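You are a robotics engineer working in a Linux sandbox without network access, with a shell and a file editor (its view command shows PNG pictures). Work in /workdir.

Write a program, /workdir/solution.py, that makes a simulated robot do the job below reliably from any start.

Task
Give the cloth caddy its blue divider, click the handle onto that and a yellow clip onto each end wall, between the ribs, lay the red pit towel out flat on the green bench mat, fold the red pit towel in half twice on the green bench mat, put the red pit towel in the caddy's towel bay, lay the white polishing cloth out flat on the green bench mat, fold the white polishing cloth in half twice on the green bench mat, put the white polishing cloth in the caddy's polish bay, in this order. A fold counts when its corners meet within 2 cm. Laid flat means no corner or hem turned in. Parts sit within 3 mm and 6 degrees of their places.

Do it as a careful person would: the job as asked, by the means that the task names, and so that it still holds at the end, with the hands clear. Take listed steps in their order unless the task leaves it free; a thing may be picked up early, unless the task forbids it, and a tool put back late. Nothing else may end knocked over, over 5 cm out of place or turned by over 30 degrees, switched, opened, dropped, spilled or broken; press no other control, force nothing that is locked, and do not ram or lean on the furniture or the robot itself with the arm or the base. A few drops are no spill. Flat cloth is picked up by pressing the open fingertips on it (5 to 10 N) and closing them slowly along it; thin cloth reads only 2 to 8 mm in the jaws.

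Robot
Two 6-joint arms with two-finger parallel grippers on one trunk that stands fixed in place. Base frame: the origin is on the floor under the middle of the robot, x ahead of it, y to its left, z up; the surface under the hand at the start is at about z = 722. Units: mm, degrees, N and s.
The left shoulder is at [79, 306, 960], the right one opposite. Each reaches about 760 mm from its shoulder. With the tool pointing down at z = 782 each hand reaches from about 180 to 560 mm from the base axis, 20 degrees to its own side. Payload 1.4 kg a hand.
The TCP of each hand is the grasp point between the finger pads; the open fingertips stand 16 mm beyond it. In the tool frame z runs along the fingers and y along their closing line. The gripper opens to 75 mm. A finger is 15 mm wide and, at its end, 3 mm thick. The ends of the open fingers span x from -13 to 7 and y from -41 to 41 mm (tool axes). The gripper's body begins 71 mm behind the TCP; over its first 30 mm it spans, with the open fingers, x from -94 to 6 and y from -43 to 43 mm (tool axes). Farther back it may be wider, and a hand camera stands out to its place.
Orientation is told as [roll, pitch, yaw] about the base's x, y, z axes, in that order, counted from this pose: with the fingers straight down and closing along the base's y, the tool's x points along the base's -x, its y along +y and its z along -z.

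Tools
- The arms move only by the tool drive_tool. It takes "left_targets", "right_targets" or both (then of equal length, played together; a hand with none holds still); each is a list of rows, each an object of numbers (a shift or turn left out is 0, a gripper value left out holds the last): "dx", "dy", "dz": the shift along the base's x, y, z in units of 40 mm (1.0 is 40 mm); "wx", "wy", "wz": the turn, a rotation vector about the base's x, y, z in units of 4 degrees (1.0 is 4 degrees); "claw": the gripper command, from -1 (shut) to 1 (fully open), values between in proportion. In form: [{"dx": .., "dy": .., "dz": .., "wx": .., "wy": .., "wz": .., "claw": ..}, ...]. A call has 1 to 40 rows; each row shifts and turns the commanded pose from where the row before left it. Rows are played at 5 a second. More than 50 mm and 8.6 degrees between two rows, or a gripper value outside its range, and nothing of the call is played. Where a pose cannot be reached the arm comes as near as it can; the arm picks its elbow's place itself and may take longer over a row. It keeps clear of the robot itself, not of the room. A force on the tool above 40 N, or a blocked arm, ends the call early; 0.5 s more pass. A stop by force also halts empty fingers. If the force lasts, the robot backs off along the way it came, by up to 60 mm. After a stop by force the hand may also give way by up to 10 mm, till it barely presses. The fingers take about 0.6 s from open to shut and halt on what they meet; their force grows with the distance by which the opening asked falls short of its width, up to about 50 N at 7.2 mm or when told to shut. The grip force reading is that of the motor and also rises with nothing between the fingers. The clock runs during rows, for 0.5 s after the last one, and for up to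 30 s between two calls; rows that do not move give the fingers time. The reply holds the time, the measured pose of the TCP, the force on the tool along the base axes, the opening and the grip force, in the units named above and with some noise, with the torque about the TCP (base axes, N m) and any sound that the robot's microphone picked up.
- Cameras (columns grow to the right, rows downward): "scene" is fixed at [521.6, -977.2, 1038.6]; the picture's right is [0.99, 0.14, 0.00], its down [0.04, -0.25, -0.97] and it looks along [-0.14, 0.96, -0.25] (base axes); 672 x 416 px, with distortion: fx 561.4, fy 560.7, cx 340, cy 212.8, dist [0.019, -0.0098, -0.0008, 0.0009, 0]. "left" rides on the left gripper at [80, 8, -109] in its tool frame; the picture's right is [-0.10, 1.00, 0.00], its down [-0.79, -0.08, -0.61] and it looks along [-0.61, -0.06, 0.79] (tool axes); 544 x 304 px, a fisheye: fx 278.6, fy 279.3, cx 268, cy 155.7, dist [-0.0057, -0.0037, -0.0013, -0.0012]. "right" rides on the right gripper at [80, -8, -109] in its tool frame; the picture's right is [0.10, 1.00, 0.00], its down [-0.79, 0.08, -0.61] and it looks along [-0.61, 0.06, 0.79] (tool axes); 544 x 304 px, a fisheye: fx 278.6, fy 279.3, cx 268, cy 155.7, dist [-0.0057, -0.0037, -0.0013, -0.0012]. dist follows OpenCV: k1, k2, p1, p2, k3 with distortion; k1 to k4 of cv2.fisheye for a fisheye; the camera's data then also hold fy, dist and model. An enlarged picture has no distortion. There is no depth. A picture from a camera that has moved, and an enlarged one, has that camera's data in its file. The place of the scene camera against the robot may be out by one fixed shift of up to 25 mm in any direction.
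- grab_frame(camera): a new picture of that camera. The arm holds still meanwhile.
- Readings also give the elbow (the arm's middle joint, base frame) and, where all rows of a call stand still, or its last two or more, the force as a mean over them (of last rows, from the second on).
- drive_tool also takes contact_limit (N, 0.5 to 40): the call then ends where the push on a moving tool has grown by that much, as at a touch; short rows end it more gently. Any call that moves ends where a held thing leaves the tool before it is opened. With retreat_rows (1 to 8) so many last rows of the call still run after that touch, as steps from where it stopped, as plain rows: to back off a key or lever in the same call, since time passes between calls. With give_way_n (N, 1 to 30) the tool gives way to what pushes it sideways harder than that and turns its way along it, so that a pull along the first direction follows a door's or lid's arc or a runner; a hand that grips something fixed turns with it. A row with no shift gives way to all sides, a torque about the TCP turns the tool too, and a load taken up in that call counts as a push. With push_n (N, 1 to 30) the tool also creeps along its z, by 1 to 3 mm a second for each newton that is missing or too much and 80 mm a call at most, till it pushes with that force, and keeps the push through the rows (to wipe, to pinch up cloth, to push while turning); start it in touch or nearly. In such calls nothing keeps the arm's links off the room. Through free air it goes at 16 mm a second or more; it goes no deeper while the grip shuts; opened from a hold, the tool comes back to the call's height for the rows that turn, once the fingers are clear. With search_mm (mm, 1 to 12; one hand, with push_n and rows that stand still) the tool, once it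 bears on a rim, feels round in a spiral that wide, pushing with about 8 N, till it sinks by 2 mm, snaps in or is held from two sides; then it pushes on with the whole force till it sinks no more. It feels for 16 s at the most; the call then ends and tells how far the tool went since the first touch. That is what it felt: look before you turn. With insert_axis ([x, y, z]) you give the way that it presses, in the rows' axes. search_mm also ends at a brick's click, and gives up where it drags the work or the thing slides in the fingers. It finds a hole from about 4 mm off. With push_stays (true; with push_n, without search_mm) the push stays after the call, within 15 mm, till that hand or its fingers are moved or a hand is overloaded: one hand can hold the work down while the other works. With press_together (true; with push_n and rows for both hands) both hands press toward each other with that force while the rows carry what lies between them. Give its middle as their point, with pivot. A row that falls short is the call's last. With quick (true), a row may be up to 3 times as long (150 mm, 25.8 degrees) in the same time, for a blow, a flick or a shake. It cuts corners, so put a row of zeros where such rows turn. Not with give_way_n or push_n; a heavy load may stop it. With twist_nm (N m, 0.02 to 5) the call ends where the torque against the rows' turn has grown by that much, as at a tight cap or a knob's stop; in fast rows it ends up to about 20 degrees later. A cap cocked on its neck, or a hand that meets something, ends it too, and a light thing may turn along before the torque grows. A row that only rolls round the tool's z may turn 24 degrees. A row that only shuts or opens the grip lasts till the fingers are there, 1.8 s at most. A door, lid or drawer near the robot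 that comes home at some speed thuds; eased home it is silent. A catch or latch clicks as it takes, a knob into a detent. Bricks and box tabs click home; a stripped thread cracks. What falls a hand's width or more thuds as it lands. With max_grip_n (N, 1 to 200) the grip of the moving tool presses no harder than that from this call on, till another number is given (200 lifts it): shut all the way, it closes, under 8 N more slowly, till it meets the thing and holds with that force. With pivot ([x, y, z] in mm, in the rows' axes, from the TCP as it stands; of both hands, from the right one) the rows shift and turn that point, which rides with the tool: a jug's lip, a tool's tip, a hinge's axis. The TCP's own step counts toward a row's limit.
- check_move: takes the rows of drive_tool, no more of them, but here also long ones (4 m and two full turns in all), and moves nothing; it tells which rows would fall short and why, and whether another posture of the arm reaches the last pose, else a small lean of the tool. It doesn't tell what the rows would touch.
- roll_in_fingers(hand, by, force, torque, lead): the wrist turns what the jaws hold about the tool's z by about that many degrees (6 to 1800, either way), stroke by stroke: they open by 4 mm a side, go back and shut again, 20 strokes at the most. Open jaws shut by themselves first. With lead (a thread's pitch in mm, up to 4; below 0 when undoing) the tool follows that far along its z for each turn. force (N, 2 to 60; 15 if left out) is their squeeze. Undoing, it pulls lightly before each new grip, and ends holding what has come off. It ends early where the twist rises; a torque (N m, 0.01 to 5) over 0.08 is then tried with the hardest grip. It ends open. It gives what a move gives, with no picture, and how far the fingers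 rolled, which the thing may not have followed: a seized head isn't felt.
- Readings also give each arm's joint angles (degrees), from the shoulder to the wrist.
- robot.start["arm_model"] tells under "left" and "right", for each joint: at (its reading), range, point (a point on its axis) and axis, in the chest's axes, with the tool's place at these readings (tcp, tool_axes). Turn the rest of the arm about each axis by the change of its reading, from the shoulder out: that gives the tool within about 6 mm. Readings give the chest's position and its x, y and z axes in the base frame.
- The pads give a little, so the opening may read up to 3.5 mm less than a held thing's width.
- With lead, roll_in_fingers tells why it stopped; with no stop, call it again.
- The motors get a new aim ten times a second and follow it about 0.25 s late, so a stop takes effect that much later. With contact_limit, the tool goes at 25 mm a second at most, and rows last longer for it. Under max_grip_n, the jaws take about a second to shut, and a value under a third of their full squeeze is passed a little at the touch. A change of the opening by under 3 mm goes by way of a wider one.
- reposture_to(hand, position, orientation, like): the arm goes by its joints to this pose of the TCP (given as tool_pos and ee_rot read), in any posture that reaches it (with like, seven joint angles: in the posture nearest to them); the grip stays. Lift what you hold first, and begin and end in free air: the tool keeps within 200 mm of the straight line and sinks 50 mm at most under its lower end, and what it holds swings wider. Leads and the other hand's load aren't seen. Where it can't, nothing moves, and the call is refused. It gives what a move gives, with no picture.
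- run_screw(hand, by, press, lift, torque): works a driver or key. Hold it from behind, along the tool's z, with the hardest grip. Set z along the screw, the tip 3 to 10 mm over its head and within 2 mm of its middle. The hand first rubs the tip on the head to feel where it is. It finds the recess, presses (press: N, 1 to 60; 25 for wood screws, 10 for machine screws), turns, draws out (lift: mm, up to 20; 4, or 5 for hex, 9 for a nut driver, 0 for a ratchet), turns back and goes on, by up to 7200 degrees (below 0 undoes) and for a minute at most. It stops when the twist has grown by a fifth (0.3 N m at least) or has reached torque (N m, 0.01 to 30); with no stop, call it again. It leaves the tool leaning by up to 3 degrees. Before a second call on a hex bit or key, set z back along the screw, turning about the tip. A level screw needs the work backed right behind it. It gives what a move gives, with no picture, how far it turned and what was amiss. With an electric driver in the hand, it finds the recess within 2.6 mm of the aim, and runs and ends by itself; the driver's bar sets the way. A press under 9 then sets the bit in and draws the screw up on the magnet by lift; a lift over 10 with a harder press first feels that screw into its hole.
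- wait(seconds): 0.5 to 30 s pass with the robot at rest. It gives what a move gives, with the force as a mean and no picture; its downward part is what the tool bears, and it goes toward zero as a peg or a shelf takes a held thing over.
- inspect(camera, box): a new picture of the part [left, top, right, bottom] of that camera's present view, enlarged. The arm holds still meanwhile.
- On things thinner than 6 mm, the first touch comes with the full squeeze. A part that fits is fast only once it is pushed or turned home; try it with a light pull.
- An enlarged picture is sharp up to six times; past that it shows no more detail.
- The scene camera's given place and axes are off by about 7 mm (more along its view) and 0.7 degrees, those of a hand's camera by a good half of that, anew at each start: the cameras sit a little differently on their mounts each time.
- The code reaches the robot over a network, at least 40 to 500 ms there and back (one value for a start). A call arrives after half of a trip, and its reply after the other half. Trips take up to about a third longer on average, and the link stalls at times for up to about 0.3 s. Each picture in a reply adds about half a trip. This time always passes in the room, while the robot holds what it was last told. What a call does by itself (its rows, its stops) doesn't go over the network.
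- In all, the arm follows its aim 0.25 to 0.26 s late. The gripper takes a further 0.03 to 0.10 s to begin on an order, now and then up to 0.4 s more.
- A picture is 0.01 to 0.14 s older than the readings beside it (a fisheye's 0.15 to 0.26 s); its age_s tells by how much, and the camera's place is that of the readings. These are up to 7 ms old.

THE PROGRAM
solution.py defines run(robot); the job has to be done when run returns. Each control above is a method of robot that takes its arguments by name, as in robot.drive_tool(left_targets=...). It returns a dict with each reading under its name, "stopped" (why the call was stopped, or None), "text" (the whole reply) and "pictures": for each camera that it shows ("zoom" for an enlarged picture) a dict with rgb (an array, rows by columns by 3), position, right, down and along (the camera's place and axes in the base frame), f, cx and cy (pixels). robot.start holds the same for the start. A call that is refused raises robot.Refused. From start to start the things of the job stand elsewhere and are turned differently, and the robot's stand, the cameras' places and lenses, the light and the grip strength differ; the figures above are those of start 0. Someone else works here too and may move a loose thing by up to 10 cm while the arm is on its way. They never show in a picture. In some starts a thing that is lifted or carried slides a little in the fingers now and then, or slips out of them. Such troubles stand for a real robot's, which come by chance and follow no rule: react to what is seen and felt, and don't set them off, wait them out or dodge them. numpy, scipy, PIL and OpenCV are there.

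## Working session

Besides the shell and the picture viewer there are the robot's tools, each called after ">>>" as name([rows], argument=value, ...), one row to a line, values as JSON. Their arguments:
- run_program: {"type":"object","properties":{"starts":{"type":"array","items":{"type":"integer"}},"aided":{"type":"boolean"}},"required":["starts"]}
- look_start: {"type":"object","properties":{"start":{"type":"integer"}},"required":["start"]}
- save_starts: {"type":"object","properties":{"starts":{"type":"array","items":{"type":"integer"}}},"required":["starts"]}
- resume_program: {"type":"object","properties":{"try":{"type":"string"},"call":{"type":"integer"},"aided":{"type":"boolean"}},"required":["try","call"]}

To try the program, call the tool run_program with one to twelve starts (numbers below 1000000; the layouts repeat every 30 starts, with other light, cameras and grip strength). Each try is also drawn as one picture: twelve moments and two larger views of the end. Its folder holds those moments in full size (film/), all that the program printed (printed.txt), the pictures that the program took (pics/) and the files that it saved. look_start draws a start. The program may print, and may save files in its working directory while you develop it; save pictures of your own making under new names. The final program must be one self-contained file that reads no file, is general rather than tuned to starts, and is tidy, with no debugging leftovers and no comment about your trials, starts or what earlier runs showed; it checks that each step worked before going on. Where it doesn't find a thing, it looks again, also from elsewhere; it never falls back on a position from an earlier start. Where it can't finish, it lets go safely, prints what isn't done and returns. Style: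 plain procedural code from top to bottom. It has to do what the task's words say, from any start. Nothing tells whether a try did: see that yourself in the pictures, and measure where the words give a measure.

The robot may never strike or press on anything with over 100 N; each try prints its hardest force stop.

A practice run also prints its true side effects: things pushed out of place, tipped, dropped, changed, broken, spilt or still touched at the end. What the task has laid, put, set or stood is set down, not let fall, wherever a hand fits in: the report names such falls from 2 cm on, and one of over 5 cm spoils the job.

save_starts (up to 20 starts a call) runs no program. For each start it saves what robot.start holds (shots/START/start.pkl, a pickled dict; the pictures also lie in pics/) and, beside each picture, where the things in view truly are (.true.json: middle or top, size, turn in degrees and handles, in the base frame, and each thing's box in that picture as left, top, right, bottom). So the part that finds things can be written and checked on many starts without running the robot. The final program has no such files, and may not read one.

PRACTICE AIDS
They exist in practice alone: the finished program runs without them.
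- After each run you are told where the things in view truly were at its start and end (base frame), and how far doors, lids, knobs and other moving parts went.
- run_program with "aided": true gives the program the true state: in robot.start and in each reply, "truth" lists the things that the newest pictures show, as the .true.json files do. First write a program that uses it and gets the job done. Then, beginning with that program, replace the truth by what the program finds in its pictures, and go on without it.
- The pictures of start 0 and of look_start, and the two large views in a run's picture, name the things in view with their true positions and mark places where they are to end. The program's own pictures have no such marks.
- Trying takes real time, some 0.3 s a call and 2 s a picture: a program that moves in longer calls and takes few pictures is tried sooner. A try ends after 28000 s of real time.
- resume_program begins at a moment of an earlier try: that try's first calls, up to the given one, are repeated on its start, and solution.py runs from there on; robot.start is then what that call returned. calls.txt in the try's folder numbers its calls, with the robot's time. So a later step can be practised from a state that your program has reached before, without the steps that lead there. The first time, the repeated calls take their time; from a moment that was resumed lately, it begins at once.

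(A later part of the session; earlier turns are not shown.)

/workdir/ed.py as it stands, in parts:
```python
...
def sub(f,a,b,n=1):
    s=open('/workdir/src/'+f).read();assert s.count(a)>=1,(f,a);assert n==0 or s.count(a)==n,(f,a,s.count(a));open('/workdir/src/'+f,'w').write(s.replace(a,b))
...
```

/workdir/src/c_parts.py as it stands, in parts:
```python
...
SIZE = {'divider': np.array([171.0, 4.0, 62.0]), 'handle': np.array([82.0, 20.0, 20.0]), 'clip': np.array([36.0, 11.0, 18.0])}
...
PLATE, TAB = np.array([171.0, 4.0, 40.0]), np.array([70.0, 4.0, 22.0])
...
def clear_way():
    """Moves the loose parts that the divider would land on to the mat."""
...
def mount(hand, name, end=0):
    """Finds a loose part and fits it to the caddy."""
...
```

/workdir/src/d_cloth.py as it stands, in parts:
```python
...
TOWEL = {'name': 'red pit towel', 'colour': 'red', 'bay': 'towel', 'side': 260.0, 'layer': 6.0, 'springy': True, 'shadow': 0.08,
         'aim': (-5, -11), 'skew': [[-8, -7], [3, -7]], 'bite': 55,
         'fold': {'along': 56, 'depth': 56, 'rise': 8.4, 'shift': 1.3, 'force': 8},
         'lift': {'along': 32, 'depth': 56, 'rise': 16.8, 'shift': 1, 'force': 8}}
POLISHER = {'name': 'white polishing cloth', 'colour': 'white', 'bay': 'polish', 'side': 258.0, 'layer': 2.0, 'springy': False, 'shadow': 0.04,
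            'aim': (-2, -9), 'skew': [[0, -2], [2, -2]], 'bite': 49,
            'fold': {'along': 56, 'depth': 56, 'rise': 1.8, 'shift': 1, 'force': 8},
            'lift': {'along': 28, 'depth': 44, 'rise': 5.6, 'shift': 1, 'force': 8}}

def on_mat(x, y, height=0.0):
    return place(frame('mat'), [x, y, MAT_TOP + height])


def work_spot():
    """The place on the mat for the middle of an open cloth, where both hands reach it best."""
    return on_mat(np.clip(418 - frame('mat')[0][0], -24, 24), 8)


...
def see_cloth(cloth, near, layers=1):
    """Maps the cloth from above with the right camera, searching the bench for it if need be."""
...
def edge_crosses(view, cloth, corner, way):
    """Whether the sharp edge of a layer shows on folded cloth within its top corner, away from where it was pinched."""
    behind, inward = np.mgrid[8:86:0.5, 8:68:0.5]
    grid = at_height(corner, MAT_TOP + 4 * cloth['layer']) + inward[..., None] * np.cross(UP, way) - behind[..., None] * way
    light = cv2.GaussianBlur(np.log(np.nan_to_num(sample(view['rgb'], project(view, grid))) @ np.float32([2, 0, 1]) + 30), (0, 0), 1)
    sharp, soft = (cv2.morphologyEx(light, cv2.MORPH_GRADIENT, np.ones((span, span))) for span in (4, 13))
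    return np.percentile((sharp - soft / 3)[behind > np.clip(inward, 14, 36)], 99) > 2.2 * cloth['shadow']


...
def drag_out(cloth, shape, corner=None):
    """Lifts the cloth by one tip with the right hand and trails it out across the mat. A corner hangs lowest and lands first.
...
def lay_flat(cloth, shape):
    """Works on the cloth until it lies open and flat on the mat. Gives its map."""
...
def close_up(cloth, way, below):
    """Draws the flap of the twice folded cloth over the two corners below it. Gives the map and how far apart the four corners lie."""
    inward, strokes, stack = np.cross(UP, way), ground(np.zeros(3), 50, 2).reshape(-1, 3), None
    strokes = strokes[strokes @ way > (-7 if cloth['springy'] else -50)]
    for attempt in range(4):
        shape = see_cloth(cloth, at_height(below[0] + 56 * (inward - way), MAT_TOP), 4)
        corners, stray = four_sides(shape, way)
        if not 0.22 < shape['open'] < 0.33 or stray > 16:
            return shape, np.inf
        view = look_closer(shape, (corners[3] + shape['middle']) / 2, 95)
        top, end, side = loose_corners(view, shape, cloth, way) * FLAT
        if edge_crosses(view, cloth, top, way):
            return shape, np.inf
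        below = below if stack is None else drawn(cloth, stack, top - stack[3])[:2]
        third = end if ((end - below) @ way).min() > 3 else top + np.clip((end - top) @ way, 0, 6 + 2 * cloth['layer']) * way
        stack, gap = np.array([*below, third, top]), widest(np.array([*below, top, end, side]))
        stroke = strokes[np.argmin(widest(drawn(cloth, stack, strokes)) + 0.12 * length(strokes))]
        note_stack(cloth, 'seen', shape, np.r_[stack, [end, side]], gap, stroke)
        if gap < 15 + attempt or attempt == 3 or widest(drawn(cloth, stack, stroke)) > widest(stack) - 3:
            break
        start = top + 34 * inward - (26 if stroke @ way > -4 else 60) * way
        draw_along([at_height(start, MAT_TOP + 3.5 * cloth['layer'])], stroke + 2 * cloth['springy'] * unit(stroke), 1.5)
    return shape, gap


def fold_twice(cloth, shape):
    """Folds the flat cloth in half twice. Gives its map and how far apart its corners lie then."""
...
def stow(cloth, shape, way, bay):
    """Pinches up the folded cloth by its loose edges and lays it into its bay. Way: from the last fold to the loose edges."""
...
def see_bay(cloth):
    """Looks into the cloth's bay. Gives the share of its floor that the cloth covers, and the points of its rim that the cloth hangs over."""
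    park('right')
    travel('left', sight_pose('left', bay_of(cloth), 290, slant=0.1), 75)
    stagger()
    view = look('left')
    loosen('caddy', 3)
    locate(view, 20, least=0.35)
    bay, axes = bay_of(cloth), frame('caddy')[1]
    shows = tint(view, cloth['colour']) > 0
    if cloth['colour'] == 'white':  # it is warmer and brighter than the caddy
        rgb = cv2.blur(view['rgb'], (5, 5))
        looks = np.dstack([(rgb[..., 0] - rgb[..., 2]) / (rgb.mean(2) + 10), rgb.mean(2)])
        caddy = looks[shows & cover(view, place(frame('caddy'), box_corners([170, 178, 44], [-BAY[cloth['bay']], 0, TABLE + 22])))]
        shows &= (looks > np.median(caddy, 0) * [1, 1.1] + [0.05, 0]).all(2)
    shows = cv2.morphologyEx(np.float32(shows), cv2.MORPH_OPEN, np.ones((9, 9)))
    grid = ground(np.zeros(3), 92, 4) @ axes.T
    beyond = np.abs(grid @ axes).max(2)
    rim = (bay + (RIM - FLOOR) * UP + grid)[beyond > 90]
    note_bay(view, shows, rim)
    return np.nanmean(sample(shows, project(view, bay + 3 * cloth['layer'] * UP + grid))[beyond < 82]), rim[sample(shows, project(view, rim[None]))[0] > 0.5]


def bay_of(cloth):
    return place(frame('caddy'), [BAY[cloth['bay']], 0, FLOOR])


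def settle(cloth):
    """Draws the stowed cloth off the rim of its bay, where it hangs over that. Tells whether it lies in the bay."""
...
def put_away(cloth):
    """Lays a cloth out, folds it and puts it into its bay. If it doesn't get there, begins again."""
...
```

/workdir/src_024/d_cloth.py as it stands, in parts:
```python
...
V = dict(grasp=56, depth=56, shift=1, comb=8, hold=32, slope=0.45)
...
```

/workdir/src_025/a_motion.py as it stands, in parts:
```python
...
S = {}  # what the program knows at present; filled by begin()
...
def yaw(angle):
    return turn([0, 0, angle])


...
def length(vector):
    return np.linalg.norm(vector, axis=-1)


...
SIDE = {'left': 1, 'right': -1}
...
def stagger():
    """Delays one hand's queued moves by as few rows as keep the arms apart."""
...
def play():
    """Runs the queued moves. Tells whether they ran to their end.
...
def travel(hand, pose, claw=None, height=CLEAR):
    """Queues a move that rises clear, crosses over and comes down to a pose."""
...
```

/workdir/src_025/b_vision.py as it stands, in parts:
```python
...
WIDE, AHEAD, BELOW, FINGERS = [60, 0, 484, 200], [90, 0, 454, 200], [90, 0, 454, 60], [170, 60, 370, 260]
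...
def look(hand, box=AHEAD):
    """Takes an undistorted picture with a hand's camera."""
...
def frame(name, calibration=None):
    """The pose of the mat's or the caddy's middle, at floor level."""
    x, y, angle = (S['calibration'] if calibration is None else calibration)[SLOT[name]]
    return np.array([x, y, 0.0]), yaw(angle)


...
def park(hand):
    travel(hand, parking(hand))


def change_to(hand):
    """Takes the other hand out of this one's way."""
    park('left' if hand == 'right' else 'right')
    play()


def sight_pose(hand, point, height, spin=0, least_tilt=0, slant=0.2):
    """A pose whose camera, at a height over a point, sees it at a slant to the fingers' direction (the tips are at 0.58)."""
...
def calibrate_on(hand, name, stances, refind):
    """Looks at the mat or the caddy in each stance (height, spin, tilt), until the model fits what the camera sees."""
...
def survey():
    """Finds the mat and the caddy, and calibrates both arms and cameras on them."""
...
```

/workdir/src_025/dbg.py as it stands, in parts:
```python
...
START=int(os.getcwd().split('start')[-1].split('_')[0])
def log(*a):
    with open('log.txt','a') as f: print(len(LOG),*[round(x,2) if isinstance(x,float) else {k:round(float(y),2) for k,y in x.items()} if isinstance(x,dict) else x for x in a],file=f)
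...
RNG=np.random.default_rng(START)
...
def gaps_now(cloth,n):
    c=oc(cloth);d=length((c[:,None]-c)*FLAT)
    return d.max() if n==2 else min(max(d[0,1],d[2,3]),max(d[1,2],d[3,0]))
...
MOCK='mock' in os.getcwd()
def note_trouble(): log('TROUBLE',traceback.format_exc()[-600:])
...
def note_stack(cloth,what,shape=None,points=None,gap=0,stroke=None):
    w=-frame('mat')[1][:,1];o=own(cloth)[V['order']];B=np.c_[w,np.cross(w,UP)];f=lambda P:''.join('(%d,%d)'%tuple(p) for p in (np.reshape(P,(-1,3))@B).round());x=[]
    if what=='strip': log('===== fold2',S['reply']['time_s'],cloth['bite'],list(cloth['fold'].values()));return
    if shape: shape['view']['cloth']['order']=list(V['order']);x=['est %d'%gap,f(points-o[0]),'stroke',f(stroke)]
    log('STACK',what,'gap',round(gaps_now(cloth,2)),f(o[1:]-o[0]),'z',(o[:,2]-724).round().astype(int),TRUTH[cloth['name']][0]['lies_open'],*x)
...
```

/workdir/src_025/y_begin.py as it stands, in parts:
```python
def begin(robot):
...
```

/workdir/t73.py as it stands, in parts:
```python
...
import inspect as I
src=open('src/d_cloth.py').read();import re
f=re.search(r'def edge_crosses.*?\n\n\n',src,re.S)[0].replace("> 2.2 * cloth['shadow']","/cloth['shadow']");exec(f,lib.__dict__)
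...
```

```bash
cd /workdir && python3 - <<'E'
from ed import *
d='d_cloth.py'
sub(d,"99) > 2.2 * cloth['shadow']","99) > cloth['shadow']")
sub(d,"""'bite': 49,
            'fold': {'along': 56, 'depth': 56, 'rise': 1.8, 'shift': 1, 'force': 8},
            'lift': {'along': 28, 'depth': 44, 'rise': 5.6, 'shift': 1, 'force': 8}}""","""'bite': 43,
            'fold': {'along': 56, 'depth': 56, 'rise': 4.5, 'shift': 1, 'force': 8},
            'lift': {'along': 56, 'depth': 42, 'rise': 7, 'shift': 1, 'force': 7, 'order': [1, 0, 3, 2]}}""")
sub(d,"strokes = strokes[strokes @ way > (-7 if cloth['springy'] else -50)]","strokes = strokes[strokes @ way > -7 if cloth['springy'] else length(strokes) < 21]")
E
cat > src/e16.py <<'E'
LIMIT=3300
FULL=(179,175,164,183,156)
class Late(Exception): pass
def late(t):
    if time.time()-T0>t or S['reply']['time_s']>t*.55: raise Late()
def draw(n,shape):
    late(2900 if START in FULL else 2700);log('--- op',n,S['reply']['time_s'])
def trial(cloth):
    S['cloth']=cloth;shape=see_cloth(cloth,on_mat(70,-250));w=-frame('mat')[1][:,1];ch=lambda *a:a[RNG.integers(len(a))]
    for round_ in range(6):
        shape=lay_flat(cloth,shape);log('FLAT');late(2850)
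        cloth['fold'].update(rise=ch(4,7),depth=ch(44,56));cloth['bite']=cloth['fold']['depth']-13
        shape,gap=fold_twice(cloth,shape);log('GAP',float(gap))
        for n in range(4):
            if not MOCK and not(shape['open']<.33 and gaps_now(cloth,2)<42): break
            late(3150);real=time.time()-T0>2500 and n>1 or time.time()-T0>2950 or MOCK and n==3
            cloth['lift']=dict(along=ch(36,62),depth=ch(28,40,54),rise=ch(4,8),shift=ch(.7,1,1.3),force=ch(5,8),high=ch(0,10),share=ch(.1,.5),order=[1,0,3,2])
            log('===== stow',S['reply']['time_s'],list(cloth['lift'].values())[:-1],n,int(real));note_stack(cloth,'before')
            if real:
                cloth['bay']='towel';stow(cloth,shape,w,bay_of(cloth));note_stack(cloth,'stowed');log('SETTLE',settle(cloth));note_stack(cloth,'settled');return
            b=on_mat(np.clip(410-frame('mat')[0][0],-60,25),-40,0);stow(cloth,shape,w,b);shape=see_cloth(cloth,b,4);note_stack(cloth,'stowed');log('VIRTUAL',(shape['middle']-b)[:2],(shape['outline']-b).min(0)[:2],(shape['outline']-b).max(0)[:2])
        late(2500);log('===== unfold',S['reply']['time_s'])
        if shape['open']<.7: drag_out(cloth,shape,on_mat(-120,-160));shape=see_cloth(cloth,work_spot())
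def main(robot):
    begin(robot);survey();V.update(draw=draw)
    try:
        if START in FULL:
            try:
                clear_way();change_to('right');calibrate_on('right', 'caddy', [(190, -20, 40)], False)
                for h,n,e in(('right','divider',0),('left','handle',0),('left','clip',-1),('left','clip',1)):
                    log('=====',n,e,S['reply']['time_s']);mount(h,n,e)
            except RuntimeError: note_trouble();S['held']={};S['queue']={h:[] for h in SIDE}
            log('===== assembled',S['reply']['time_s']);S['squeeze']=22
            for cloth in (TOWEL,POLISHER): put_away(cloth);note_stack(cloth,'settled');log('===== done',S['reply']['time_s'])
            for h in SIDE: park(h);play()
        else:
            S['squeeze']=22;S['holder']=((on_mat(190,75,30),np.eye(3)),np.array([30.,180,64]))
            S['fitted']=[((np.array([0,0,746.]),yaw(90)),PLATE),((np.array([0,0,777.]),yaw(90)),TAB),((np.array([0,0,788.]),yaw(90)),SIZE['handle'])]
            trial(POLISHER)
    except Late: log('LATE')
E
python3 - <<'E'
from ed import *
d='d_cloth.py'
sub(d,"""    travel('left', sight_pose('left', bay_of(cloth), 290, slant=0.1), 75)
    stagger()
    view = look('left')""","""    travel('left', sight_pose('left', bay_of(cloth), 290, slant=0.1), 75)
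    stagger()
    view = look('left', BELOW)""")
E
cat mk.sh; ./build.sh e16; ls shots | tr '\n' ' '; time ./mk.sh 179 181 2>&1 | tail; tail -n 3 /tmp/mock_start{179,181}/log.txt | cut -c1-200; grep -c "" /tmp/mock_start{179,181}/log.txt
```

```text
#!/bin/bash
# mock runs on two cores
a=();b=();i=0;for s in "$@"; do if ((i%2)); then b+=($s); else a+=($s); fi; i=$((i+1)); done
timeout 560 python3 mock.py "${a[@]}" > /tmp/m1.txt 2>&1 &
timeout 560 python3 mock.py "${b[@]}" > /tmp/m2.txt 2>&1; wait; cat /tmp/m1.txt /tmp/m2.txt | cut -c1-520
0 1 10 11 12 13 14 15 16 17 18 19 2 20 21 22 23 24 25 26 27 28 29 3 4 5 6 7 8 9 The red pit towel is folded; its corners measure 19 mm apart, give or take 5.
The white polishing cloth is folded; its corners measure 10 mm apart, give or take 5.
179 calls 501 sim s 1055 lowest 683 cpu 46.1 [] {}
  File "/workdir/solution.py", line 1025, in find_parts
    raise RuntimeError(f'no loose {name} was found standing upright')
RuntimeError: no loose clip was found standing upright
181 calls 119 sim s 297 lowest 704 cpu 10.7 [] {}
==> /tmp/mock_start179/log.txt <==
499 STACK settled gap 178 (1,126)(-125,127)(-126,1) z [3 3 3 3] 0.5
499 ===== done 1050.8
501 END sim 1055.0 real 45.92 cpu 47.72

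==> /tmp/mock_start181/log.txt <==
119 SETTLE False
119 STACK settled gap 178 (-1,126)(-127,125)(-126,-1) z [3 3 3 3] 0.5
119 END sim 296.8 real 10.59 cpu 10.91
/tmp/mock_start179/log.txt:526
/tmp/mock_start181/log.txt:128
real	0m46.799s
user	0m58.138s
sys	0m1.002s
```

>>> run_program(starts=[179,175,164,183,156,151,157,161,153,167,170,230], aided=true)

```text
start 179: the program ran to its end; ended at 1349 s after 584 calls; force stops 0; side effects: none; picture: runs/026_start179/film.png
truly, at the start (base frame, mm): blue divider middle [675.0, -150.0, 757.0], turned -90.0 degrees; carrying handle middle [372.0, 44.0, 736.0], turned -93.0 degrees; yellow label clip middle [462.0, 81.0, 735.0], turned -90.0 degrees; yellow label clip middle [462.0, 5.0, 735.0], turned -90.0 degrees; red pit towel middle [635.0, -517.0, 739.0], its own corners [[559.0, -485.0, 725.0], [549.0, -585.0, 730.0], [740.0, -541.0, 725.0], [686.0, -377.0, 727.0]], 46% lying open; green bench mat top [485.0, -225.0, 724.0], turned -90.0 degrees; caddy's towel bay top [599.0, 43.0, 726.0], turned -90.0 degrees; white polishing cloth middle [416.0, -490.0, 740.0], its own corners [[330.0, -437.0, 746.0], [343.0, -491.0, 742.0], [487.0, -530.0, 723.0], [467.0, -404.0, 723.0]], 25% lying open; caddy's polish bay top [421.0, 43.0, 726.0], turned -90.0 degrees; green club t-shirt middle [468.0, 306.0, 748.0], its own corners (two of the hem, then the upper outer ends) [[574.0, 255.0, 724.0], [479.0, 350.0, 724.0], [476.0, 319.0, 728.0], [511.0, 217.0, 723.0]], the middle of its top edge [402.0, 322.0, 726.0], 22% lying open; folded blue t-shirt middle [738.0, 314.0, 753.0], turned -89.0 degrees; folded blue t-shirt middle [735.0, 317.0, 732.0], turned -91.0 degrees; cloth caddy middle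 [510.0, 43.0, 744.0], turned -90.0 degrees
truly, at the end (base frame, mm): blue divider middle [514.0, 42.0, 757.0], turned -91.0 degrees; carrying handle middle [514.0, 42.0, 788.0], turned -91.0 degrees; yellow label clip middle [336.0, 44.0, 761.0], turned -91.0 degrees; yellow label clip middle [691.0, 41.0, 761.0], turned -91.0 degrees; red pit towel middle [499.0, -210.0, 731.0], its own corners [[428.0, -324.0, 745.0], [444.0, -336.0, 727.0], [453.0, -83.0, 727.0], [464.0, -77.0, 735.0]], 49% lying open; green bench mat top [485.0, -225.0, 724.0], turned -90.0 degrees; caddy's towel bay top [603.0, 42.0, 726.0], turned -91.0 degrees; white polishing cloth middle [416.0, -490.0, 740.0], its own corners [[330.0, -437.0, 746.0], [343.0, -491.0, 742.0], [487.0, -530.0, 723.0], [467.0, -404.0, 723.0]], 25% lying open; caddy's polish bay top [425.0, 43.0, 726.0], turned -91.0 degrees; green club t-shirt middle [468.0, 306.0, 748.0], its own corners (two of the hem, then the upper outer ends) [[574.0, 255.0, 724.0], [479.0, 350.0, 724.0], [476.0, 319.0, 728.0], [511.0, 217.0, 723.0]], the middle of its top edge [402.0, 322.0, 726.0], 22% lying open; cloth caddy middle [514.0, 42.0, 744.0], turned -91.0 degrees

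start 175: the program ran to its end; ended at 1405 s after 610 calls; force stops 0; side effects: none; picture: runs/026_start175/film.png
truly, at the start (base frame, mm): blue divider middle [625.0, -200.0, 757.0], turned -90.0 degrees; carrying handle middle [346.0, -19.0, 736.0], turned -2.0 degrees; yellow label clip middle [412.0, 31.0, 735.0], turned -90.0 degrees; yellow label clip middle [412.0, -45.0, 735.0], turned -90.0 degrees; red pit towel middle [622.0, -510.0, 738.0], its own corners [[530.0, -505.0, 725.0], [543.0, -595.0, 731.0], [728.0, -509.0, 726.0], [676.0, -386.0, 726.0]], 47% lying open; green bench mat top [435.0, -275.0, 724.0], turned -90.0 degrees; caddy's towel bay top [549.0, -7.0, 726.0], turned -90.0 degrees; white polishing cloth middle [358.0, -521.0, 739.0], its own corners [[279.0, -474.0, 723.0], [274.0, -537.0, 733.0], [444.0, -552.0, 723.0], [451.0, -475.0, 735.0]], 25% lying open; caddy's polish bay top [371.0, -7.0, 726.0], turned -90.0 degrees; green club t-shirt middle [418.0, 256.0, 748.0], its own corners (two of the hem, then the upper outer ends) [[524.0, 205.0, 724.0], [429.0, 300.0, 724.0], [426.0, 269.0, 728.0], [461.0, 167.0, 723.0]], the middle of its top edge [352.0, 272.0, 726.0], 22% lying open; folded blue t-shirt middle [688.0, 264.0, 753.0], turned -89.0 degrees; folded blue t-shirt middle [685.0, 267.0, 732.0], turned -91.0 degrees; cloth caddy middle [460.0, -7.0, 744.0], turned -90.0 degrees
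truly, at the end (base frame, mm): blue divider middle [475.0, 8.0, 757.0], turned -86.0 degrees; carrying handle middle [475.0, 8.0, 788.0], turned -86.0 degrees; yellow label clip middle [298.0, -5.0, 761.0], turned -86.0 degrees; yellow label clip middle [652.0, 20.0, 761.0], turned -87.0 degrees; red pit towel middle [557.0, -5.0, 743.0], its own corners [[495.0, -49.0, 729.0], [491.0, -75.0, 742.0], [490.0, -71.0, 764.0], [497.0, 14.0, 731.0]], 26% lying open; green bench mat top [435.0, -275.0, 724.0], turned -90.0 degrees; caddy's towel bay top [564.0, 14.0, 726.0], turned -86.0 degrees; white polishing cloth middle [357.0, -523.0, 738.0], its own corners [[279.0, -474.0, 723.0], [274.0, -536.0, 733.0], [445.0, -562.0, 723.0], [440.0, -470.0, 725.0]], 26% lying open; caddy's polish bay top [386.0, 1.0, 726.0], turned -86.0 degrees; green club t-shirt middle [418.0, 256.0, 748.0], its own corners (two of the hem, then the upper outer ends) [[524.0, 205.0, 724.0], [429.0, 300.0, 724.0], [426.0, 269.0, 728.0], [461.0, 167.0, 723.0]], the middle of its top edge [352.0, 272.0, 726.0], 22% lying open; cloth caddy middle [475.0, 7.0, 744.0], turned -86.0 degrees
The red pit towel is folded; its corners measure 16 mm apart, give or take 5.

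start 164: the program ran to its end; ended at 866 s after 435 calls; force stops 0; side effects: none; picture: runs/026_start164/film.png
truly, at the start (base frame, mm): blue divider middle [625.0, -100.0, 757.0], turned -90.0 degrees; carrying handle middle [335.0, 93.0, 736.0], turned -90.0 degrees; yellow label clip middle [412.0, 131.0, 735.0], turned -90.0 degrees; yellow label clip middle [396.0, 36.0, 735.0], turned 2.0 degrees; red pit towel middle [610.0, -399.0, 737.0], its own corners [[536.0, -375.0, 725.0], [523.0, -470.0, 729.0], [716.0, -494.0, 727.0], [666.0, -251.0, 726.0]], 52% lying open; green bench mat top [435.0, -175.0, 724.0], turned -90.0 degrees; caddy's towel bay top [549.0, 93.0, 726.0], turned -90.0 degrees; white polishing cloth middle [406.0, -437.0, 739.0], its own corners [[327.0, -379.0, 734.0], [327.0, -439.0, 739.0], [478.0, -480.0, 723.0], [459.0, -360.0, 723.0]], 24% lying open; caddy's polish bay top [371.0, 93.0, 726.0], turned -90.0 degrees; green club t-shirt middle [418.0, 356.0, 748.0], its own corners (two of the hem, then the upper outer ends) [[524.0, 305.0, 724.0], [429.0, 400.0, 724.0], [426.0, 369.0, 728.0], [461.0, 267.0, 723.0]], the middle of its top edge [352.0, 372.0, 726.0], 22% lying open; folded blue t-shirt middle [688.0, 364.0, 753.0], turned -89.0 degrees; folded blue t-shirt middle [685.0, 367.0, 732.0], turned -91.0 degrees; cloth caddy middle [460.0, 93.0, 744.0], turned -90.0 degrees
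truly, at the end (base frame, mm): blue divider middle [460.0, 92.0, 757.0], turned -90.0 degrees; carrying handle middle [460.0, 92.0, 788.0], turned -90.0 degrees; yellow label clip middle [281.0, 98.0, 761.0], turned -89.0 degrees; yellow label clip middle [637.0, 93.0, 761.0], turned 90.0 degrees; red pit towel middle [558.0, 114.0, 744.0], its own corners [[496.0, 53.0, 730.0], [494.0, 52.0, 759.0], [484.0, 129.0, 729.0], [503.0, 77.0, 729.0]], 25% lying open; green bench mat top [435.0, -175.0, 724.0], turned -90.0 degrees; caddy's towel bay top [549.0, 93.0, 726.0], turned -90.0 degrees; white polishing cloth middle [369.0, 88.0, 740.0], its own corners [[306.0, 7.0, 733.0], [356.0, 19.0, 727.0], [347.0, 50.0, 727.0], [332.0, 68.0, 728.0]], 28% lying open; caddy's polish bay top [371.0, 93.0, 726.0], turned -90.0 degrees; green club t-shirt middle [418.0, 356.0, 748.0], its own corners (two of the hem, then the upper outer ends) [[524.0, 305.0, 724.0], [429.0, 400.0, 724.0], [426.0, 369.0, 728.0], [461.0, 267.0, 723.0]], the middle of its top edge [352.0, 372.0, 726.0], 22% lying open; cloth caddy middle [460.0, 93.0, 744.0], turned -90.0 degrees
The red pit towel is folded; its corners measure 17 mm apart, give or take 5.
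The white polishing cloth is folded; its corners measure 15 mm apart, give or take 5.

start 183: the program ran to its end; ended at 1442 s after 582 calls; force stops 0; side effects: none; picture: runs/026_start183/film.png
truly, at the start (base frame, mm): blue divider middle [575.0, -150.0, 757.0], turned -90.0 degrees; carrying handle middle [285.0, 43.0, 736.0], turned -90.0 degrees; yellow label clip middle [362.0, 81.0, 735.0], turned -90.0 degrees; yellow label clip middle [377.0, -8.0, 735.0], turned -49.0 degrees; red pit towel middle [543.0, -477.0, 737.0], its own corners [[452.0, -440.0, 725.0], [441.0, -527.0, 730.0], [644.0, -511.0, 725.0], [623.0, -349.0, 727.0]], 52% lying open; green bench mat top [385.0, -225.0, 724.0], turned -90.0 degrees; caddy's towel bay top [499.0, 43.0, 726.0], turned -90.0 degrees; white polishing cloth middle [321.0, -480.0, 740.0], its own corners [[242.0, -424.0, 723.0], [245.0, -488.0, 739.0], [408.0, -521.0, 723.0], [393.0, -417.0, 741.0]], 27% lying open; caddy's polish bay top [321.0, 43.0, 726.0], turned -90.0 degrees; cloth caddy middle [410.0, 43.0, 744.0], turned -90.0 degrees; green club t-shirt middle [367.0, 307.0, 748.0], its own corners (two of the hem, then the upper outer ends) [[474.0, 255.0, 724.0], [379.0, 350.0, 724.0], [376.0, 319.0, 728.0], [411.0, 218.0, 723.0]], the middle of its top edge [301.0, 322.0, 726.0], 22% lying open
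truly, at the end (base frame, mm): blue divider middle [410.0, 42.0, 757.0], turned -90.0 degrees; carrying handle middle [410.0, 42.0, 788.0], turned -90.0 degrees; yellow label clip middle [233.0, 43.0, 761.0], turned 90.0 degrees; yellow label clip middle [588.0, 43.0, 761.0], turned -91.0 degrees; red pit towel middle [446.0, -218.0, 733.0], its own corners [[292.0, -154.0, 739.0], [342.0, -245.0, 727.0], [564.0, -345.0, 725.0], [467.0, -177.0, 727.0]], 52% lying open; green bench mat top [385.0, -225.0, 724.0], turned -90.0 degrees; caddy's towel bay top [499.0, 43.0, 726.0], turned -90.0 degrees; white polishing cloth middle [321.0, -480.0, 740.0], its own corners [[242.0, -424.0, 723.0], [245.0, -488.0, 739.0], [408.0, -521.0, 723.0], [393.0, -417.0, 741.0]], 27% lying open; caddy's polish bay top [321.0, 43.0, 726.0], turned -90.0 degrees; green club t-shirt middle [367.0, 307.0, 748.0], its own corners (two of the hem, then the upper outer ends) [[474.0, 255.0, 724.0], [379.0, 350.0, 724.0], [376.0, 319.0, 728.0], [411.0, 218.0, 723.0]], the middle of its top edge [301.0, 322.0, 726.0], 22% lying open; cloth caddy middle [410.0, 43.0, 744.0], turned -90.0 degrees; folded blue t-shirt middle [638.0, 314.0, 753.0], turned -89.0 degrees; folded blue t-shirt middle [635.0, 318.0, 732.0], turned -91.0 degrees

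start 156: the program ran to its end; ended at 717 s after 353 calls; force stops 0; side effects: none; picture: runs/026_start156/film.png
truly, at the start (base frame, mm): blue divider middle [625.0, -150.0, 757.0], turned -90.0 degrees; carrying handle middle [352.0, 33.0, 736.0], turned -176.0 degrees; yellow label clip middle [412.0, 81.0, 735.0], turned -90.0 degrees; yellow label clip middle [412.0, 5.0, 735.0], turned -90.0 degrees; red pit towel middle [654.0, -497.0, 740.0], its own corners [[597.0, -468.0, 726.0], [591.0, -585.0, 728.0], [740.0, -446.0, 725.0], [619.0, -374.0, 726.0]], 38% lying open; green bench mat top [435.0, -225.0, 724.0], turned -90.0 degrees; caddy's towel bay top [549.0, 43.0, 726.0], turned -90.0 degrees; white polishing cloth middle [398.0, -493.0, 739.0], its own corners [[294.0, -452.0, 733.0], [331.0, -494.0, 743.0], [452.0, -508.0, 724.0], [461.0, -414.0, 736.0]], 24% lying open; caddy's polish bay top [371.0, 43.0, 726.0], turned -90.0 degrees; green club t-shirt middle [418.0, 306.0, 748.0], its own corners (two of the hem, then the upper outer ends) [[524.0, 255.0, 724.0], [429.0, 350.0, 724.0], [426.0, 319.0, 728.0], [461.0, 217.0, 723.0]], the middle of its top edge [352.0, 322.0, 726.0], 22% lying open; cloth caddy middle [460.0, 43.0, 744.0], turned -90.0 degrees; folded blue t-shirt middle [688.0, 314.0, 753.0], turned -89.0 degrees; folded blue t-shirt middle [685.0, 317.0, 732.0], turned -91.0 degrees
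truly, at the end (base frame, mm): blue divider middle [460.0, 42.0, 757.0], turned -90.0 degrees; carrying handle middle [460.0, 42.0, 788.0], turned 90.0 degrees; yellow label clip middle [282.0, 43.0, 761.0], turned -90.0 degrees; yellow label clip middle [637.0, 42.0, 761.0], turned -90.0 degrees; red pit towel middle [551.0, 38.0, 739.0], its own corners [[484.0, -11.0, 753.0], [491.0, -21.0, 729.0], [495.0, -27.0, 733.0], [485.0, -25.0, 738.0]], 26% lying open; green bench mat top [435.0, -225.0, 724.0], turned -90.0 degrees; caddy's towel bay top [549.0, 42.0, 726.0], turned -90.0 degrees; white polishing cloth middle [378.0, 41.0, 740.0], its own corners [[344.0, -17.0, 728.0], [433.0, -64.0, 763.0], [305.0, -21.0, 727.0], [313.0, 37.0, 738.0]], 30% lying open; caddy's polish bay top [371.0, 42.0, 726.0], turned -90.0 degrees; green club t-shirt middle [418.0, 306.0, 748.0], its own corners (two of the hem, then the upper outer ends) [[524.0, 255.0, 724.0], [429.0, 350.0, 724.0], [426.0, 319.0, 728.0], [461.0, 217.0, 723.0]], the middle of its top edge [352.0, 322.0, 726.0], 22% lying open; cloth caddy middle [460.0, 42.0, 744.0], turned -90.0 degrees
The red pit towel is folded; its corners measure 14 mm apart, give or take 5.
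The white polishing cloth is folded; its corners measure 11 mm apart, give or take 5.

start 151: the program ran to its end; ended at 1196 s after 470 calls; force stops 1, the hardest at 40 N; side effects: none; picture: runs/026_start151/film.png
truly, at the start (base frame, mm): blue divider middle [575.0, -150.0, 757.0], turned -90.0 degrees; carrying handle middle [285.0, 43.0, 736.0], turned -90.0 degrees; yellow label clip middle [347.0, 64.0, 735.0], turned 147.0 degrees; yellow label clip middle [362.0, 5.0, 735.0], turned -90.0 degrees; red pit towel middle [607.0, -461.0, 740.0], its own corners [[580.0, -412.0, 726.0], [517.0, -519.0, 725.0], [729.0, -518.0, 727.0], [652.0, -340.0, 726.0]], 44% lying open; green bench mat top [385.0, -225.0, 724.0], turned -90.0 degrees; caddy's towel bay top [499.0, 43.0, 726.0], turned -90.0 degrees; white polishing cloth middle [372.0, -488.0, 737.0], its own corners [[312.0, -423.0, 723.0], [294.0, -476.0, 736.0], [440.0, -542.0, 723.0], [450.0, -437.0, 723.0]], 26% lying open; caddy's polish bay top [321.0, 43.0, 726.0], turned -90.0 degrees; cloth caddy middle [410.0, 43.0, 744.0], turned -90.0 degrees; green club t-shirt middle [368.0, 306.0, 748.0], its own corners (two of the hem, then the upper outer ends) [[474.0, 255.0, 724.0], [379.0, 350.0, 724.0], [376.0, 319.0, 728.0], [411.0, 217.0, 723.0]], the middle of its top edge [302.0, 322.0, 726.0], 22% lying open
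truly, at the end (base frame, mm): blue divider middle [575.0, -150.0, 757.0], turned -90.0 degrees; carrying handle middle [284.0, 43.0, 736.0], turned -88.0 degrees; yellow label clip middle [347.0, 64.0, 735.0], turned 147.0 degrees; yellow label clip middle [362.0, 5.0, 735.0], turned -90.0 degrees; red pit towel middle [607.0, -461.0, 740.0], its own corners [[580.0, -412.0, 726.0], [517.0, -519.0, 725.0], [729.0, -518.0, 727.0], [652.0, -340.0, 726.0]], 44% lying open; green bench mat top [385.0, -225.0, 724.0], turned -90.0 degrees; caddy's towel bay top [499.0, 43.0, 726.0], turned -90.0 degrees; white polishing cloth middle [494.0, 48.0, 740.0], its own corners [[452.0, 11.0, 730.0], [463.0, 14.0, 727.0], [430.0, 8.0, 739.0], [449.0, -10.0, 748.0]], 22% lying open; caddy's polish bay top [321.0, 43.0, 726.0], turned -90.0 degrees; cloth caddy middle [410.0, 43.0, 744.0], turned -90.0 degrees; green club t-shirt middle [368.0, 306.0, 748.0], its own corners (two of the hem, then the upper outer ends) [[474.0, 255.0, 724.0], [379.0, 350.0, 724.0], [376.0, 319.0, 728.0], [411.0, 217.0, 723.0]], the middle of its top edge [302.0, 322.0, 726.0], 22% lying open; folded blue t-shirt middle [638.0, 314.0, 753.0], turned -89.0 degrees; folded blue t-shirt middle [635.0, 317.0, 732.0], turned -91.0 degrees

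start 157: the program ran to its end; ended at 1339 s after 511 calls; force stops 0; side effects: none; picture: runs/026_start157/film.png
truly, at the start (base frame, mm): blue divider middle [575.0, -100.0, 757.0], turned -90.0 degrees; carrying handle middle [288.0, 76.0, 736.0], turned -16.0 degrees; yellow label clip middle [363.0, 91.0, 735.0], turned -122.0 degrees; yellow label clip middle [368.0, 32.0, 735.0], turned -1.0 degrees; red pit towel middle [594.0, -452.0, 738.0], its own corners [[523.0, -432.0, 725.0], [518.0, -535.0, 731.0], [710.0, -531.0, 726.0], [622.0, -299.0, 726.0]], 51% lying open; green bench mat top [385.0, -175.0, 724.0], turned -90.0 degrees; caddy's towel bay top [499.0, 93.0, 726.0], turned -90.0 degrees; white polishing cloth middle [303.0, -438.0, 738.0], its own corners [[223.0, -394.0, 727.0], [225.0, -476.0, 737.0], [374.0, -443.0, 723.0], [337.0, -343.0, 723.0]], 27% lying open; caddy's polish bay top [321.0, 93.0, 726.0], turned -90.0 degrees; green club t-shirt middle [367.0, 357.0, 748.0], its own corners (two of the hem, then the upper outer ends) [[474.0, 305.0, 724.0], [379.0, 400.0, 724.0], [376.0, 369.0, 728.0], [411.0, 268.0, 723.0]], the middle of its top edge [301.0, 372.0, 726.0], 22% lying open; folded blue t-shirt middle [638.0, 364.0, 753.0], turned -89.0 degrees; folded blue t-shirt middle [635.0, 368.0, 732.0], turned -91.0 degrees; cloth caddy middle [410.0, 93.0, 744.0], turned -90.0 degrees
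truly, at the end (base frame, mm): blue divider middle [573.0, -100.0, 757.0], turned -90.0 degrees; carrying handle middle [288.0, 76.0, 736.0], turned -16.0 degrees; yellow label clip middle [363.0, 91.0, 735.0], turned -122.0 degrees; yellow label clip middle [368.0, 32.0, 735.0], turned -1.0 degrees; red pit towel middle [594.0, -452.0, 738.0], its own corners [[523.0, -432.0, 725.0], [518.0, -535.0, 731.0], [710.0, -531.0, 726.0], [622.0, -299.0, 726.0]], 51% lying open; green bench mat top [385.0, -175.0, 724.0], turned -90.0 degrees; caddy's towel bay top [499.0, 93.0, 726.0], turned -90.0 degrees; white polishing cloth middle [383.0, -225.0, 732.0], its own corners [[328.0, -284.0, 728.0], [343.0, -265.0, 731.0], [368.0, -269.0, 729.0], [319.0, -274.0, 734.0]], 25% lying open; caddy's polish bay top [321.0, 93.0, 726.0], turned -90.0 degrees; green club t-shirt middle [367.0, 357.0, 748.0], its own corners (two of the hem, then the upper outer ends) [[474.0, 305.0, 724.0], [379.0, 400.0, 724.0], [376.0, 369.0, 728.0], [411.0, 268.0, 723.0]], the middle of its top edge [301.0, 372.0, 726.0], 22% lying open; cloth caddy middle [410.0, 93.0, 744.0], turned -90.0 degrees; folded blue t-shirt middle [638.0, 364.0, 753.0], turned -89.0 degrees; folded blue t-shirt middle [635.0, 368.0, 732.0], turned -91.0 degrees

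start 161: the program ran to its end; ended at 1192 s after 424 calls; force stops 0; side effects: none; picture: runs/026_start161/film.png
truly, at the start (base frame, mm): blue divider middle [625.0, -150.0, 757.0], turned -90.0 degrees; carrying handle middle [365.0, 57.0, 736.0], turned -88.0 degrees; yellow label clip middle [412.0, 81.0, 735.0], turned -90.0 degrees; yellow label clip middle [412.0, 5.0, 735.0], turned -90.0 degrees; red pit towel middle [630.0, -479.0, 735.0], its own corners [[547.0, -435.0, 725.0], [519.0, -520.0, 731.0], [719.0, -505.0, 725.0], [717.0, -349.0, 725.0]], 54% lying open; green bench mat top [435.0, -225.0, 724.0], turned -90.0 degrees; caddy's towel bay top [549.0, 43.0, 726.0], turned -90.0 degrees; white polishing cloth middle [400.0, -476.0, 739.0], its own corners [[331.0, -419.0, 735.0], [319.0, -478.0, 739.0], [472.0, -505.0, 723.0], [443.0, -386.0, 725.0]], 25% lying open; caddy's polish bay top [371.0, 43.0, 726.0], turned -90.0 degrees; green club t-shirt middle [417.0, 307.0, 748.0], its own corners (two of the hem, then the upper outer ends) [[524.0, 255.0, 724.0], [429.0, 350.0, 724.0], [426.0, 319.0, 728.0], [461.0, 218.0, 723.0]], the middle of its top edge [351.0, 322.0, 726.0], 22% lying open; folded blue t-shirt middle [688.0, 314.0, 753.0], turned -89.0 degrees; folded blue t-shirt middle [685.0, 318.0, 732.0], turned -91.0 degrees; cloth caddy middle [460.0, 43.0, 744.0], turned -90.0 degrees
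truly, at the end (base frame, mm): blue divider middle [625.0, -150.0, 757.0], turned -90.0 degrees; carrying handle middle [365.0, 58.0, 736.0], turned -88.0 degrees; yellow label clip middle [412.0, 81.0, 735.0], turned -90.0 degrees; yellow label clip middle [412.0, 5.0, 735.0], turned -90.0 degrees; red pit towel middle [630.0, -479.0, 735.0], its own corners [[547.0, -435.0, 725.0], [519.0, -520.0, 731.0], [719.0, -505.0, 725.0], [717.0, -349.0, 725.0]], 54% lying open; green bench mat top [435.0, -225.0, 724.0], turned -90.0 degrees; caddy's towel bay top [549.0, 43.0, 726.0], turned -90.0 degrees; white polishing cloth middle [482.0, -210.0, 730.0], its own corners [[354.0, -298.0, 729.0], [425.0, -94.0, 725.0], [452.0, -128.0, 745.0], [514.0, -339.0, 726.0]], 58% lying open; caddy's polish bay top [371.0, 44.0, 726.0], turned -90.0 degrees; green club t-shirt middle [417.0, 307.0, 748.0], its own corners (two of the hem, then the upper outer ends) [[524.0, 255.0, 724.0], [429.0, 350.0, 724.0], [426.0, 319.0, 728.0], [461.0, 218.0, 723.0]], the middle of its top edge [351.0, 322.0, 726.0], 22% lying open; cloth caddy middle [460.0, 43.0, 744.0], turned -90.0 degrees

start 153: the program ran to its end; ended at 1263 s after 488 calls; force stops 2, the hardest at 47 N; side effects: none; picture: runs/026_start153/film.png
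truly, at the start (base frame, mm): blue divider middle [575.0, -150.0, 757.0], turned -90.0 degrees; carrying handle middle [285.0, 43.0, 736.0], turned -90.0 degrees; yellow label clip middle [362.0, 81.0, 735.0], turned -90.0 degrees; yellow label clip middle [377.0, -8.0, 735.0], turned -49.0 degrees; red pit towel middle [543.0, -477.0, 737.0], its own corners [[452.0, -440.0, 725.0], [441.0, -527.0, 730.0], [644.0, -511.0, 725.0], [623.0, -349.0, 727.0]], 52% lying open; green bench mat top [385.0, -225.0, 724.0], turned -90.0 degrees; caddy's towel bay top [499.0, 43.0, 726.0], turned -90.0 degrees; white polishing cloth middle [320.0, -480.0, 740.0], its own corners [[242.0, -424.0, 723.0], [245.0, -488.0, 739.0], [408.0, -521.0, 723.0], [392.0, -417.0, 741.0]], 27% lying open; caddy's polish bay top [321.0, 43.0, 726.0], turned -90.0 degrees; green club t-shirt middle [368.0, 306.0, 748.0], its own corners (two of the hem, then the upper outer ends) [[474.0, 255.0, 724.0], [379.0, 350.0, 724.0], [376.0, 319.0, 728.0], [411.0, 217.0, 723.0]], the middle of its top edge [302.0, 322.0, 726.0], 22% lying open; folded blue t-shirt middle [638.0, 314.0, 753.0], turned -89.0 degrees; folded blue t-shirt middle [635.0, 317.0, 732.0], turned -91.0 degrees; cloth caddy middle [410.0, 43.0, 744.0], turned -90.0 degrees
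truly, at the end (base frame, mm): blue divider middle [573.0, -150.0, 757.0], turned -90.0 degrees; carrying handle middle [287.0, 46.0, 736.0], turned -89.0 degrees; yellow label clip middle [364.0, 85.0, 735.0], turned -90.0 degrees; yellow label clip middle [379.0, -4.0, 735.0], turned -48.0 degrees; red pit towel middle [543.0, -477.0, 737.0], its own corners [[452.0, -440.0, 725.0], [441.0, -527.0, 730.0], [644.0, -511.0, 725.0], [623.0, -349.0, 727.0]], 52% lying open; green bench mat top [385.0, -225.0, 724.0], turned -90.0 degrees; caddy's towel bay top [501.0, 48.0, 726.0], turned -90.0 degrees; white polishing cloth middle [485.0, 56.0, 739.0], its own corners [[431.0, -11.0, 731.0], [411.0, 31.0, 743.0], [426.0, 20.0, 730.0], [437.0, 3.0, 728.0]], 24% lying open; caddy's polish bay top [323.0, 47.0, 726.0], turned -90.0 degrees; cloth caddy middle [412.0, 47.0, 744.0], turned -90.0 degrees; green club t-shirt middle [368.0, 306.0, 748.0], its own corners (two of the hem, then the upper outer ends) [[474.0, 255.0, 724.0], [379.0, 350.0, 724.0], [376.0, 319.0, 728.0], [411.0, 217.0, 723.0]], the middle of its top edge [302.0, 322.0, 726.0], 22% lying open; folded blue t-shirt middle [638.0, 314.0, 753.0], turned -89.0 degrees; folded blue t-shirt middle [635.0, 317.0, 732.0], turned -91.0 degrees

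start 167: the program ran to its end; ended at 1125 s after 363 calls; force stops 0; side effects: none; picture: runs/026_start167/film.png
truly, at the start (base frame, mm): blue divider middle [675.0, -100.0, 757.0], turned -90.0 degrees; carrying handle middle [385.0, 93.0, 736.0], turned -90.0 degrees; yellow label clip middle [444.0, 110.0, 735.0], turned 76.0 degrees; yellow label clip middle [444.0, 49.0, 735.0], turned -61.0 degrees; red pit towel middle [667.0, -418.0, 738.0], its own corners [[597.0, -383.0, 725.0], [585.0, -501.0, 727.0], [770.0, -434.0, 725.0], [707.0, -272.0, 727.0]], 47% lying open; green bench mat top [485.0, -175.0, 724.0], turned -90.0 degrees; caddy's towel bay top [599.0, 93.0, 726.0], turned -90.0 degrees; white polishing cloth middle [445.0, -463.0, 740.0], its own corners [[356.0, -418.0, 741.0], [363.0, -482.0, 737.0], [518.0, -490.0, 723.0], [494.0, -371.0, 723.0]], 26% lying open; caddy's polish bay top [421.0, 93.0, 726.0], turned -90.0 degrees; green club t-shirt middle [468.0, 356.0, 748.0], its own corners (two of the hem, then the upper outer ends) [[574.0, 305.0, 724.0], [479.0, 400.0, 724.0], [476.0, 369.0, 728.0], [511.0, 267.0, 723.0]], the middle of its top edge [402.0, 372.0, 726.0], 22% lying open; folded blue t-shirt middle [738.0, 364.0, 753.0], turned -89.0 degrees; folded blue t-shirt middle [735.0, 367.0, 732.0], turned -91.0 degrees; cloth caddy middle [510.0, 93.0, 744.0], turned -90.0 degrees
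truly, at the end (base frame, mm): blue divider middle [675.0, -100.0, 757.0], turned -90.0 degrees; carrying handle middle [385.0, 93.0, 736.0], turned -90.0 degrees; yellow label clip middle [444.0, 110.0, 735.0], turned 76.0 degrees; yellow label clip middle [444.0, 49.0, 735.0], turned -61.0 degrees; red pit towel middle [667.0, -418.0, 738.0], its own corners [[597.0, -383.0, 725.0], [585.0, -501.0, 727.0], [770.0, -434.0, 725.0], [707.0, -272.0, 727.0]], 47% lying open; green bench mat top [485.0, -175.0, 724.0], turned -90.0 degrees; caddy's towel bay top [599.0, 93.0, 726.0], turned -90.0 degrees; white polishing cloth middle [413.0, -164.0, 744.0], its own corners [[357.0, -114.0, 725.0], [368.0, -109.0, 742.0], [370.0, -122.0, 728.0], [367.0, -119.0, 728.0]], 18% lying open; caddy's polish bay top [421.0, 93.0, 726.0], turned -90.0 degrees; green club t-shirt middle [468.0, 356.0, 748.0], its own corners (two of the hem, then the upper outer ends) [[574.0, 305.0, 724.0], [479.0, 400.0, 724.0], [476.0, 369.0, 728.0], [511.0, 267.0, 723.0]], the middle of its top edge [402.0, 372.0, 726.0], 22% lying open; cloth caddy middle [510.0, 93.0, 744.0], turned -90.0 degrees

start 170: the program ran to its end; ended at 1094 s after 375 calls; force stops 0; side effects: none; picture: runs/026_start170/film.png
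truly, at the start (base frame, mm): blue divider middle [625.0, -150.0, 757.0], turned -90.0 degrees; carrying handle middle [333.0, 35.0, 736.0], turned -177.0 degrees; yellow label clip middle [417.0, 57.0, 735.0], turned 59.0 degrees; yellow label clip middle [412.0, 5.0, 735.0], turned -90.0 degrees; red pit towel middle [644.0, -502.0, 739.0], its own corners [[600.0, -476.0, 725.0], [582.0, -592.0, 729.0], [739.0, -449.0, 725.0], [610.0, -377.0, 726.0]], 40% lying open; green bench mat top [435.0, -225.0, 724.0], turned -90.0 degrees; caddy's towel bay top [549.0, 43.0, 726.0], turned -90.0 degrees; white polishing cloth middle [348.0, -461.0, 739.0], its own corners [[256.0, -415.0, 739.0], [264.0, -469.0, 732.0], [429.0, -504.0, 723.0], [404.0, -379.0, 725.0]], 27% lying open; caddy's polish bay top [371.0, 43.0, 726.0], turned -90.0 degrees; green club t-shirt middle [418.0, 306.0, 748.0], its own corners (two of the hem, then the upper outer ends) [[524.0, 255.0, 724.0], [429.0, 350.0, 724.0], [426.0, 319.0, 728.0], [461.0, 217.0, 723.0]], the middle of its top edge [352.0, 322.0, 726.0], 22% lying open; cloth caddy middle [460.0, 43.0, 744.0], turned -90.0 degrees; folded blue t-shirt middle [688.0, 314.0, 753.0], turned -89.0 degrees; folded blue t-shirt middle [685.0, 317.0, 732.0], turned -91.0 degrees
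truly, at the end (base frame, mm): blue divider middle [625.0, -150.0, 757.0], turned -90.0 degrees; carrying handle middle [333.0, 35.0, 736.0], turned -177.0 degrees; yellow label clip middle [417.0, 57.0, 735.0], turned 59.0 degrees; yellow label clip middle [412.0, 5.0, 735.0], turned -90.0 degrees; red pit towel middle [644.0, -502.0, 739.0], its own corners [[600.0, -476.0, 725.0], [582.0, -592.0, 729.0], [739.0, -449.0, 725.0], [608.0, -378.0, 726.0]], 41% lying open; green bench mat top [435.0, -225.0, 724.0], turned -90.0 degrees; caddy's towel bay top [549.0, 43.0, 726.0], turned -90.0 degrees; white polishing cloth middle [409.0, -266.0, 736.0], its own corners [[387.0, -306.0, 729.0], [350.0, -302.0, 754.0], [346.0, -322.0, 739.0], [348.0, -320.0, 729.0]], 23% lying open; caddy's polish bay top [371.0, 43.0, 726.0], turned -90.0 degrees; green club t-shirt middle [418.0, 306.0, 748.0], its own corners (two of the hem, then the upper outer ends) [[524.0, 255.0, 724.0], [429.0, 350.0, 724.0], [426.0, 319.0, 728.0], [461.0, 217.0, 723.0]], the middle of its top edge [352.0, 322.0, 726.0], 22% lying open; cloth caddy middle [460.0, 43.0, 744.0], turned -90.0 degrees

start 230: the program ran to its end; ended at 768 s after 447 calls; force stops 0; side effects: none; picture: runs/026_start230/film.png
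truly, at the start (base frame, mm): blue divider middle [625.0, -150.0, 757.0], turned -90.0 degrees; carrying handle middle [333.0, 35.0, 736.0], turned -177.0 degrees; yellow label clip middle [417.0, 57.0, 735.0], turned 59.0 degrees; yellow label clip middle [412.0, 5.0, 735.0], turned -90.0 degrees; red pit towel middle [644.0, -502.0, 739.0], its own corners [[600.0, -476.0, 725.0], [582.0, -592.0, 729.0], [739.0, -449.0, 725.0], [610.0, -377.0, 726.0]], 40% lying open; green bench mat top [435.0, -225.0, 724.0], turned -90.0 degrees; caddy's towel bay top [549.0, 43.0, 726.0], turned -90.0 degrees; white polishing cloth middle [348.0, -461.0, 739.0], its own corners [[256.0, -415.0, 739.0], [264.0, -469.0, 732.0], [429.0, -504.0, 723.0], [404.0, -379.0, 725.0]], 27% lying open; caddy's polish bay top [371.0, 43.0, 726.0], turned -90.0 degrees; green club t-shirt middle [418.0, 306.0, 748.0], its own corners (two of the hem, then the upper outer ends) [[524.0, 255.0, 724.0], [429.0, 350.0, 724.0], [426.0, 319.0, 728.0], [461.0, 217.0, 723.0]], the middle of its top edge [352.0, 322.0, 726.0], 22% lying open; folded blue t-shirt middle [688.0, 314.0, 753.0], turned -89.0 degrees; folded blue t-shirt middle [685.0, 317.0, 732.0], turned -91.0 degrees; cloth caddy middle [460.0, 43.0, 744.0], turned -90.0 degrees
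truly, at the end (base frame, mm): blue divider middle [625.0, -150.0, 757.0], turned -90.0 degrees; carrying handle middle [333.0, 35.0, 736.0], turned -177.0 degrees; yellow label clip middle [417.0, 57.0, 735.0], turned 59.0 degrees; yellow label clip middle [412.0, 5.0, 735.0], turned -90.0 degrees; red pit towel middle [644.0, -502.0, 739.0], its own corners [[600.0, -476.0, 725.0], [582.0, -592.0, 729.0], [739.0, -449.0, 725.0], [610.0, -377.0, 726.0]], 40% lying open; green bench mat top [435.0, -225.0, 724.0], turned -90.0 degrees; caddy's towel bay top [549.0, 43.0, 726.0], turned -90.0 degrees; white polishing cloth middle [339.0, -201.0, 731.0], its own corners [[235.0, -157.0, 724.0], [453.0, -261.0, 732.0], [305.0, -356.0, 725.0], [377.0, -115.0, 739.0]], 44% lying open; caddy's polish bay top [371.0, 43.0, 726.0], turned -90.0 degrees; cloth caddy middle [460.0, 43.0, 744.0], turned -90.0 degrees
```

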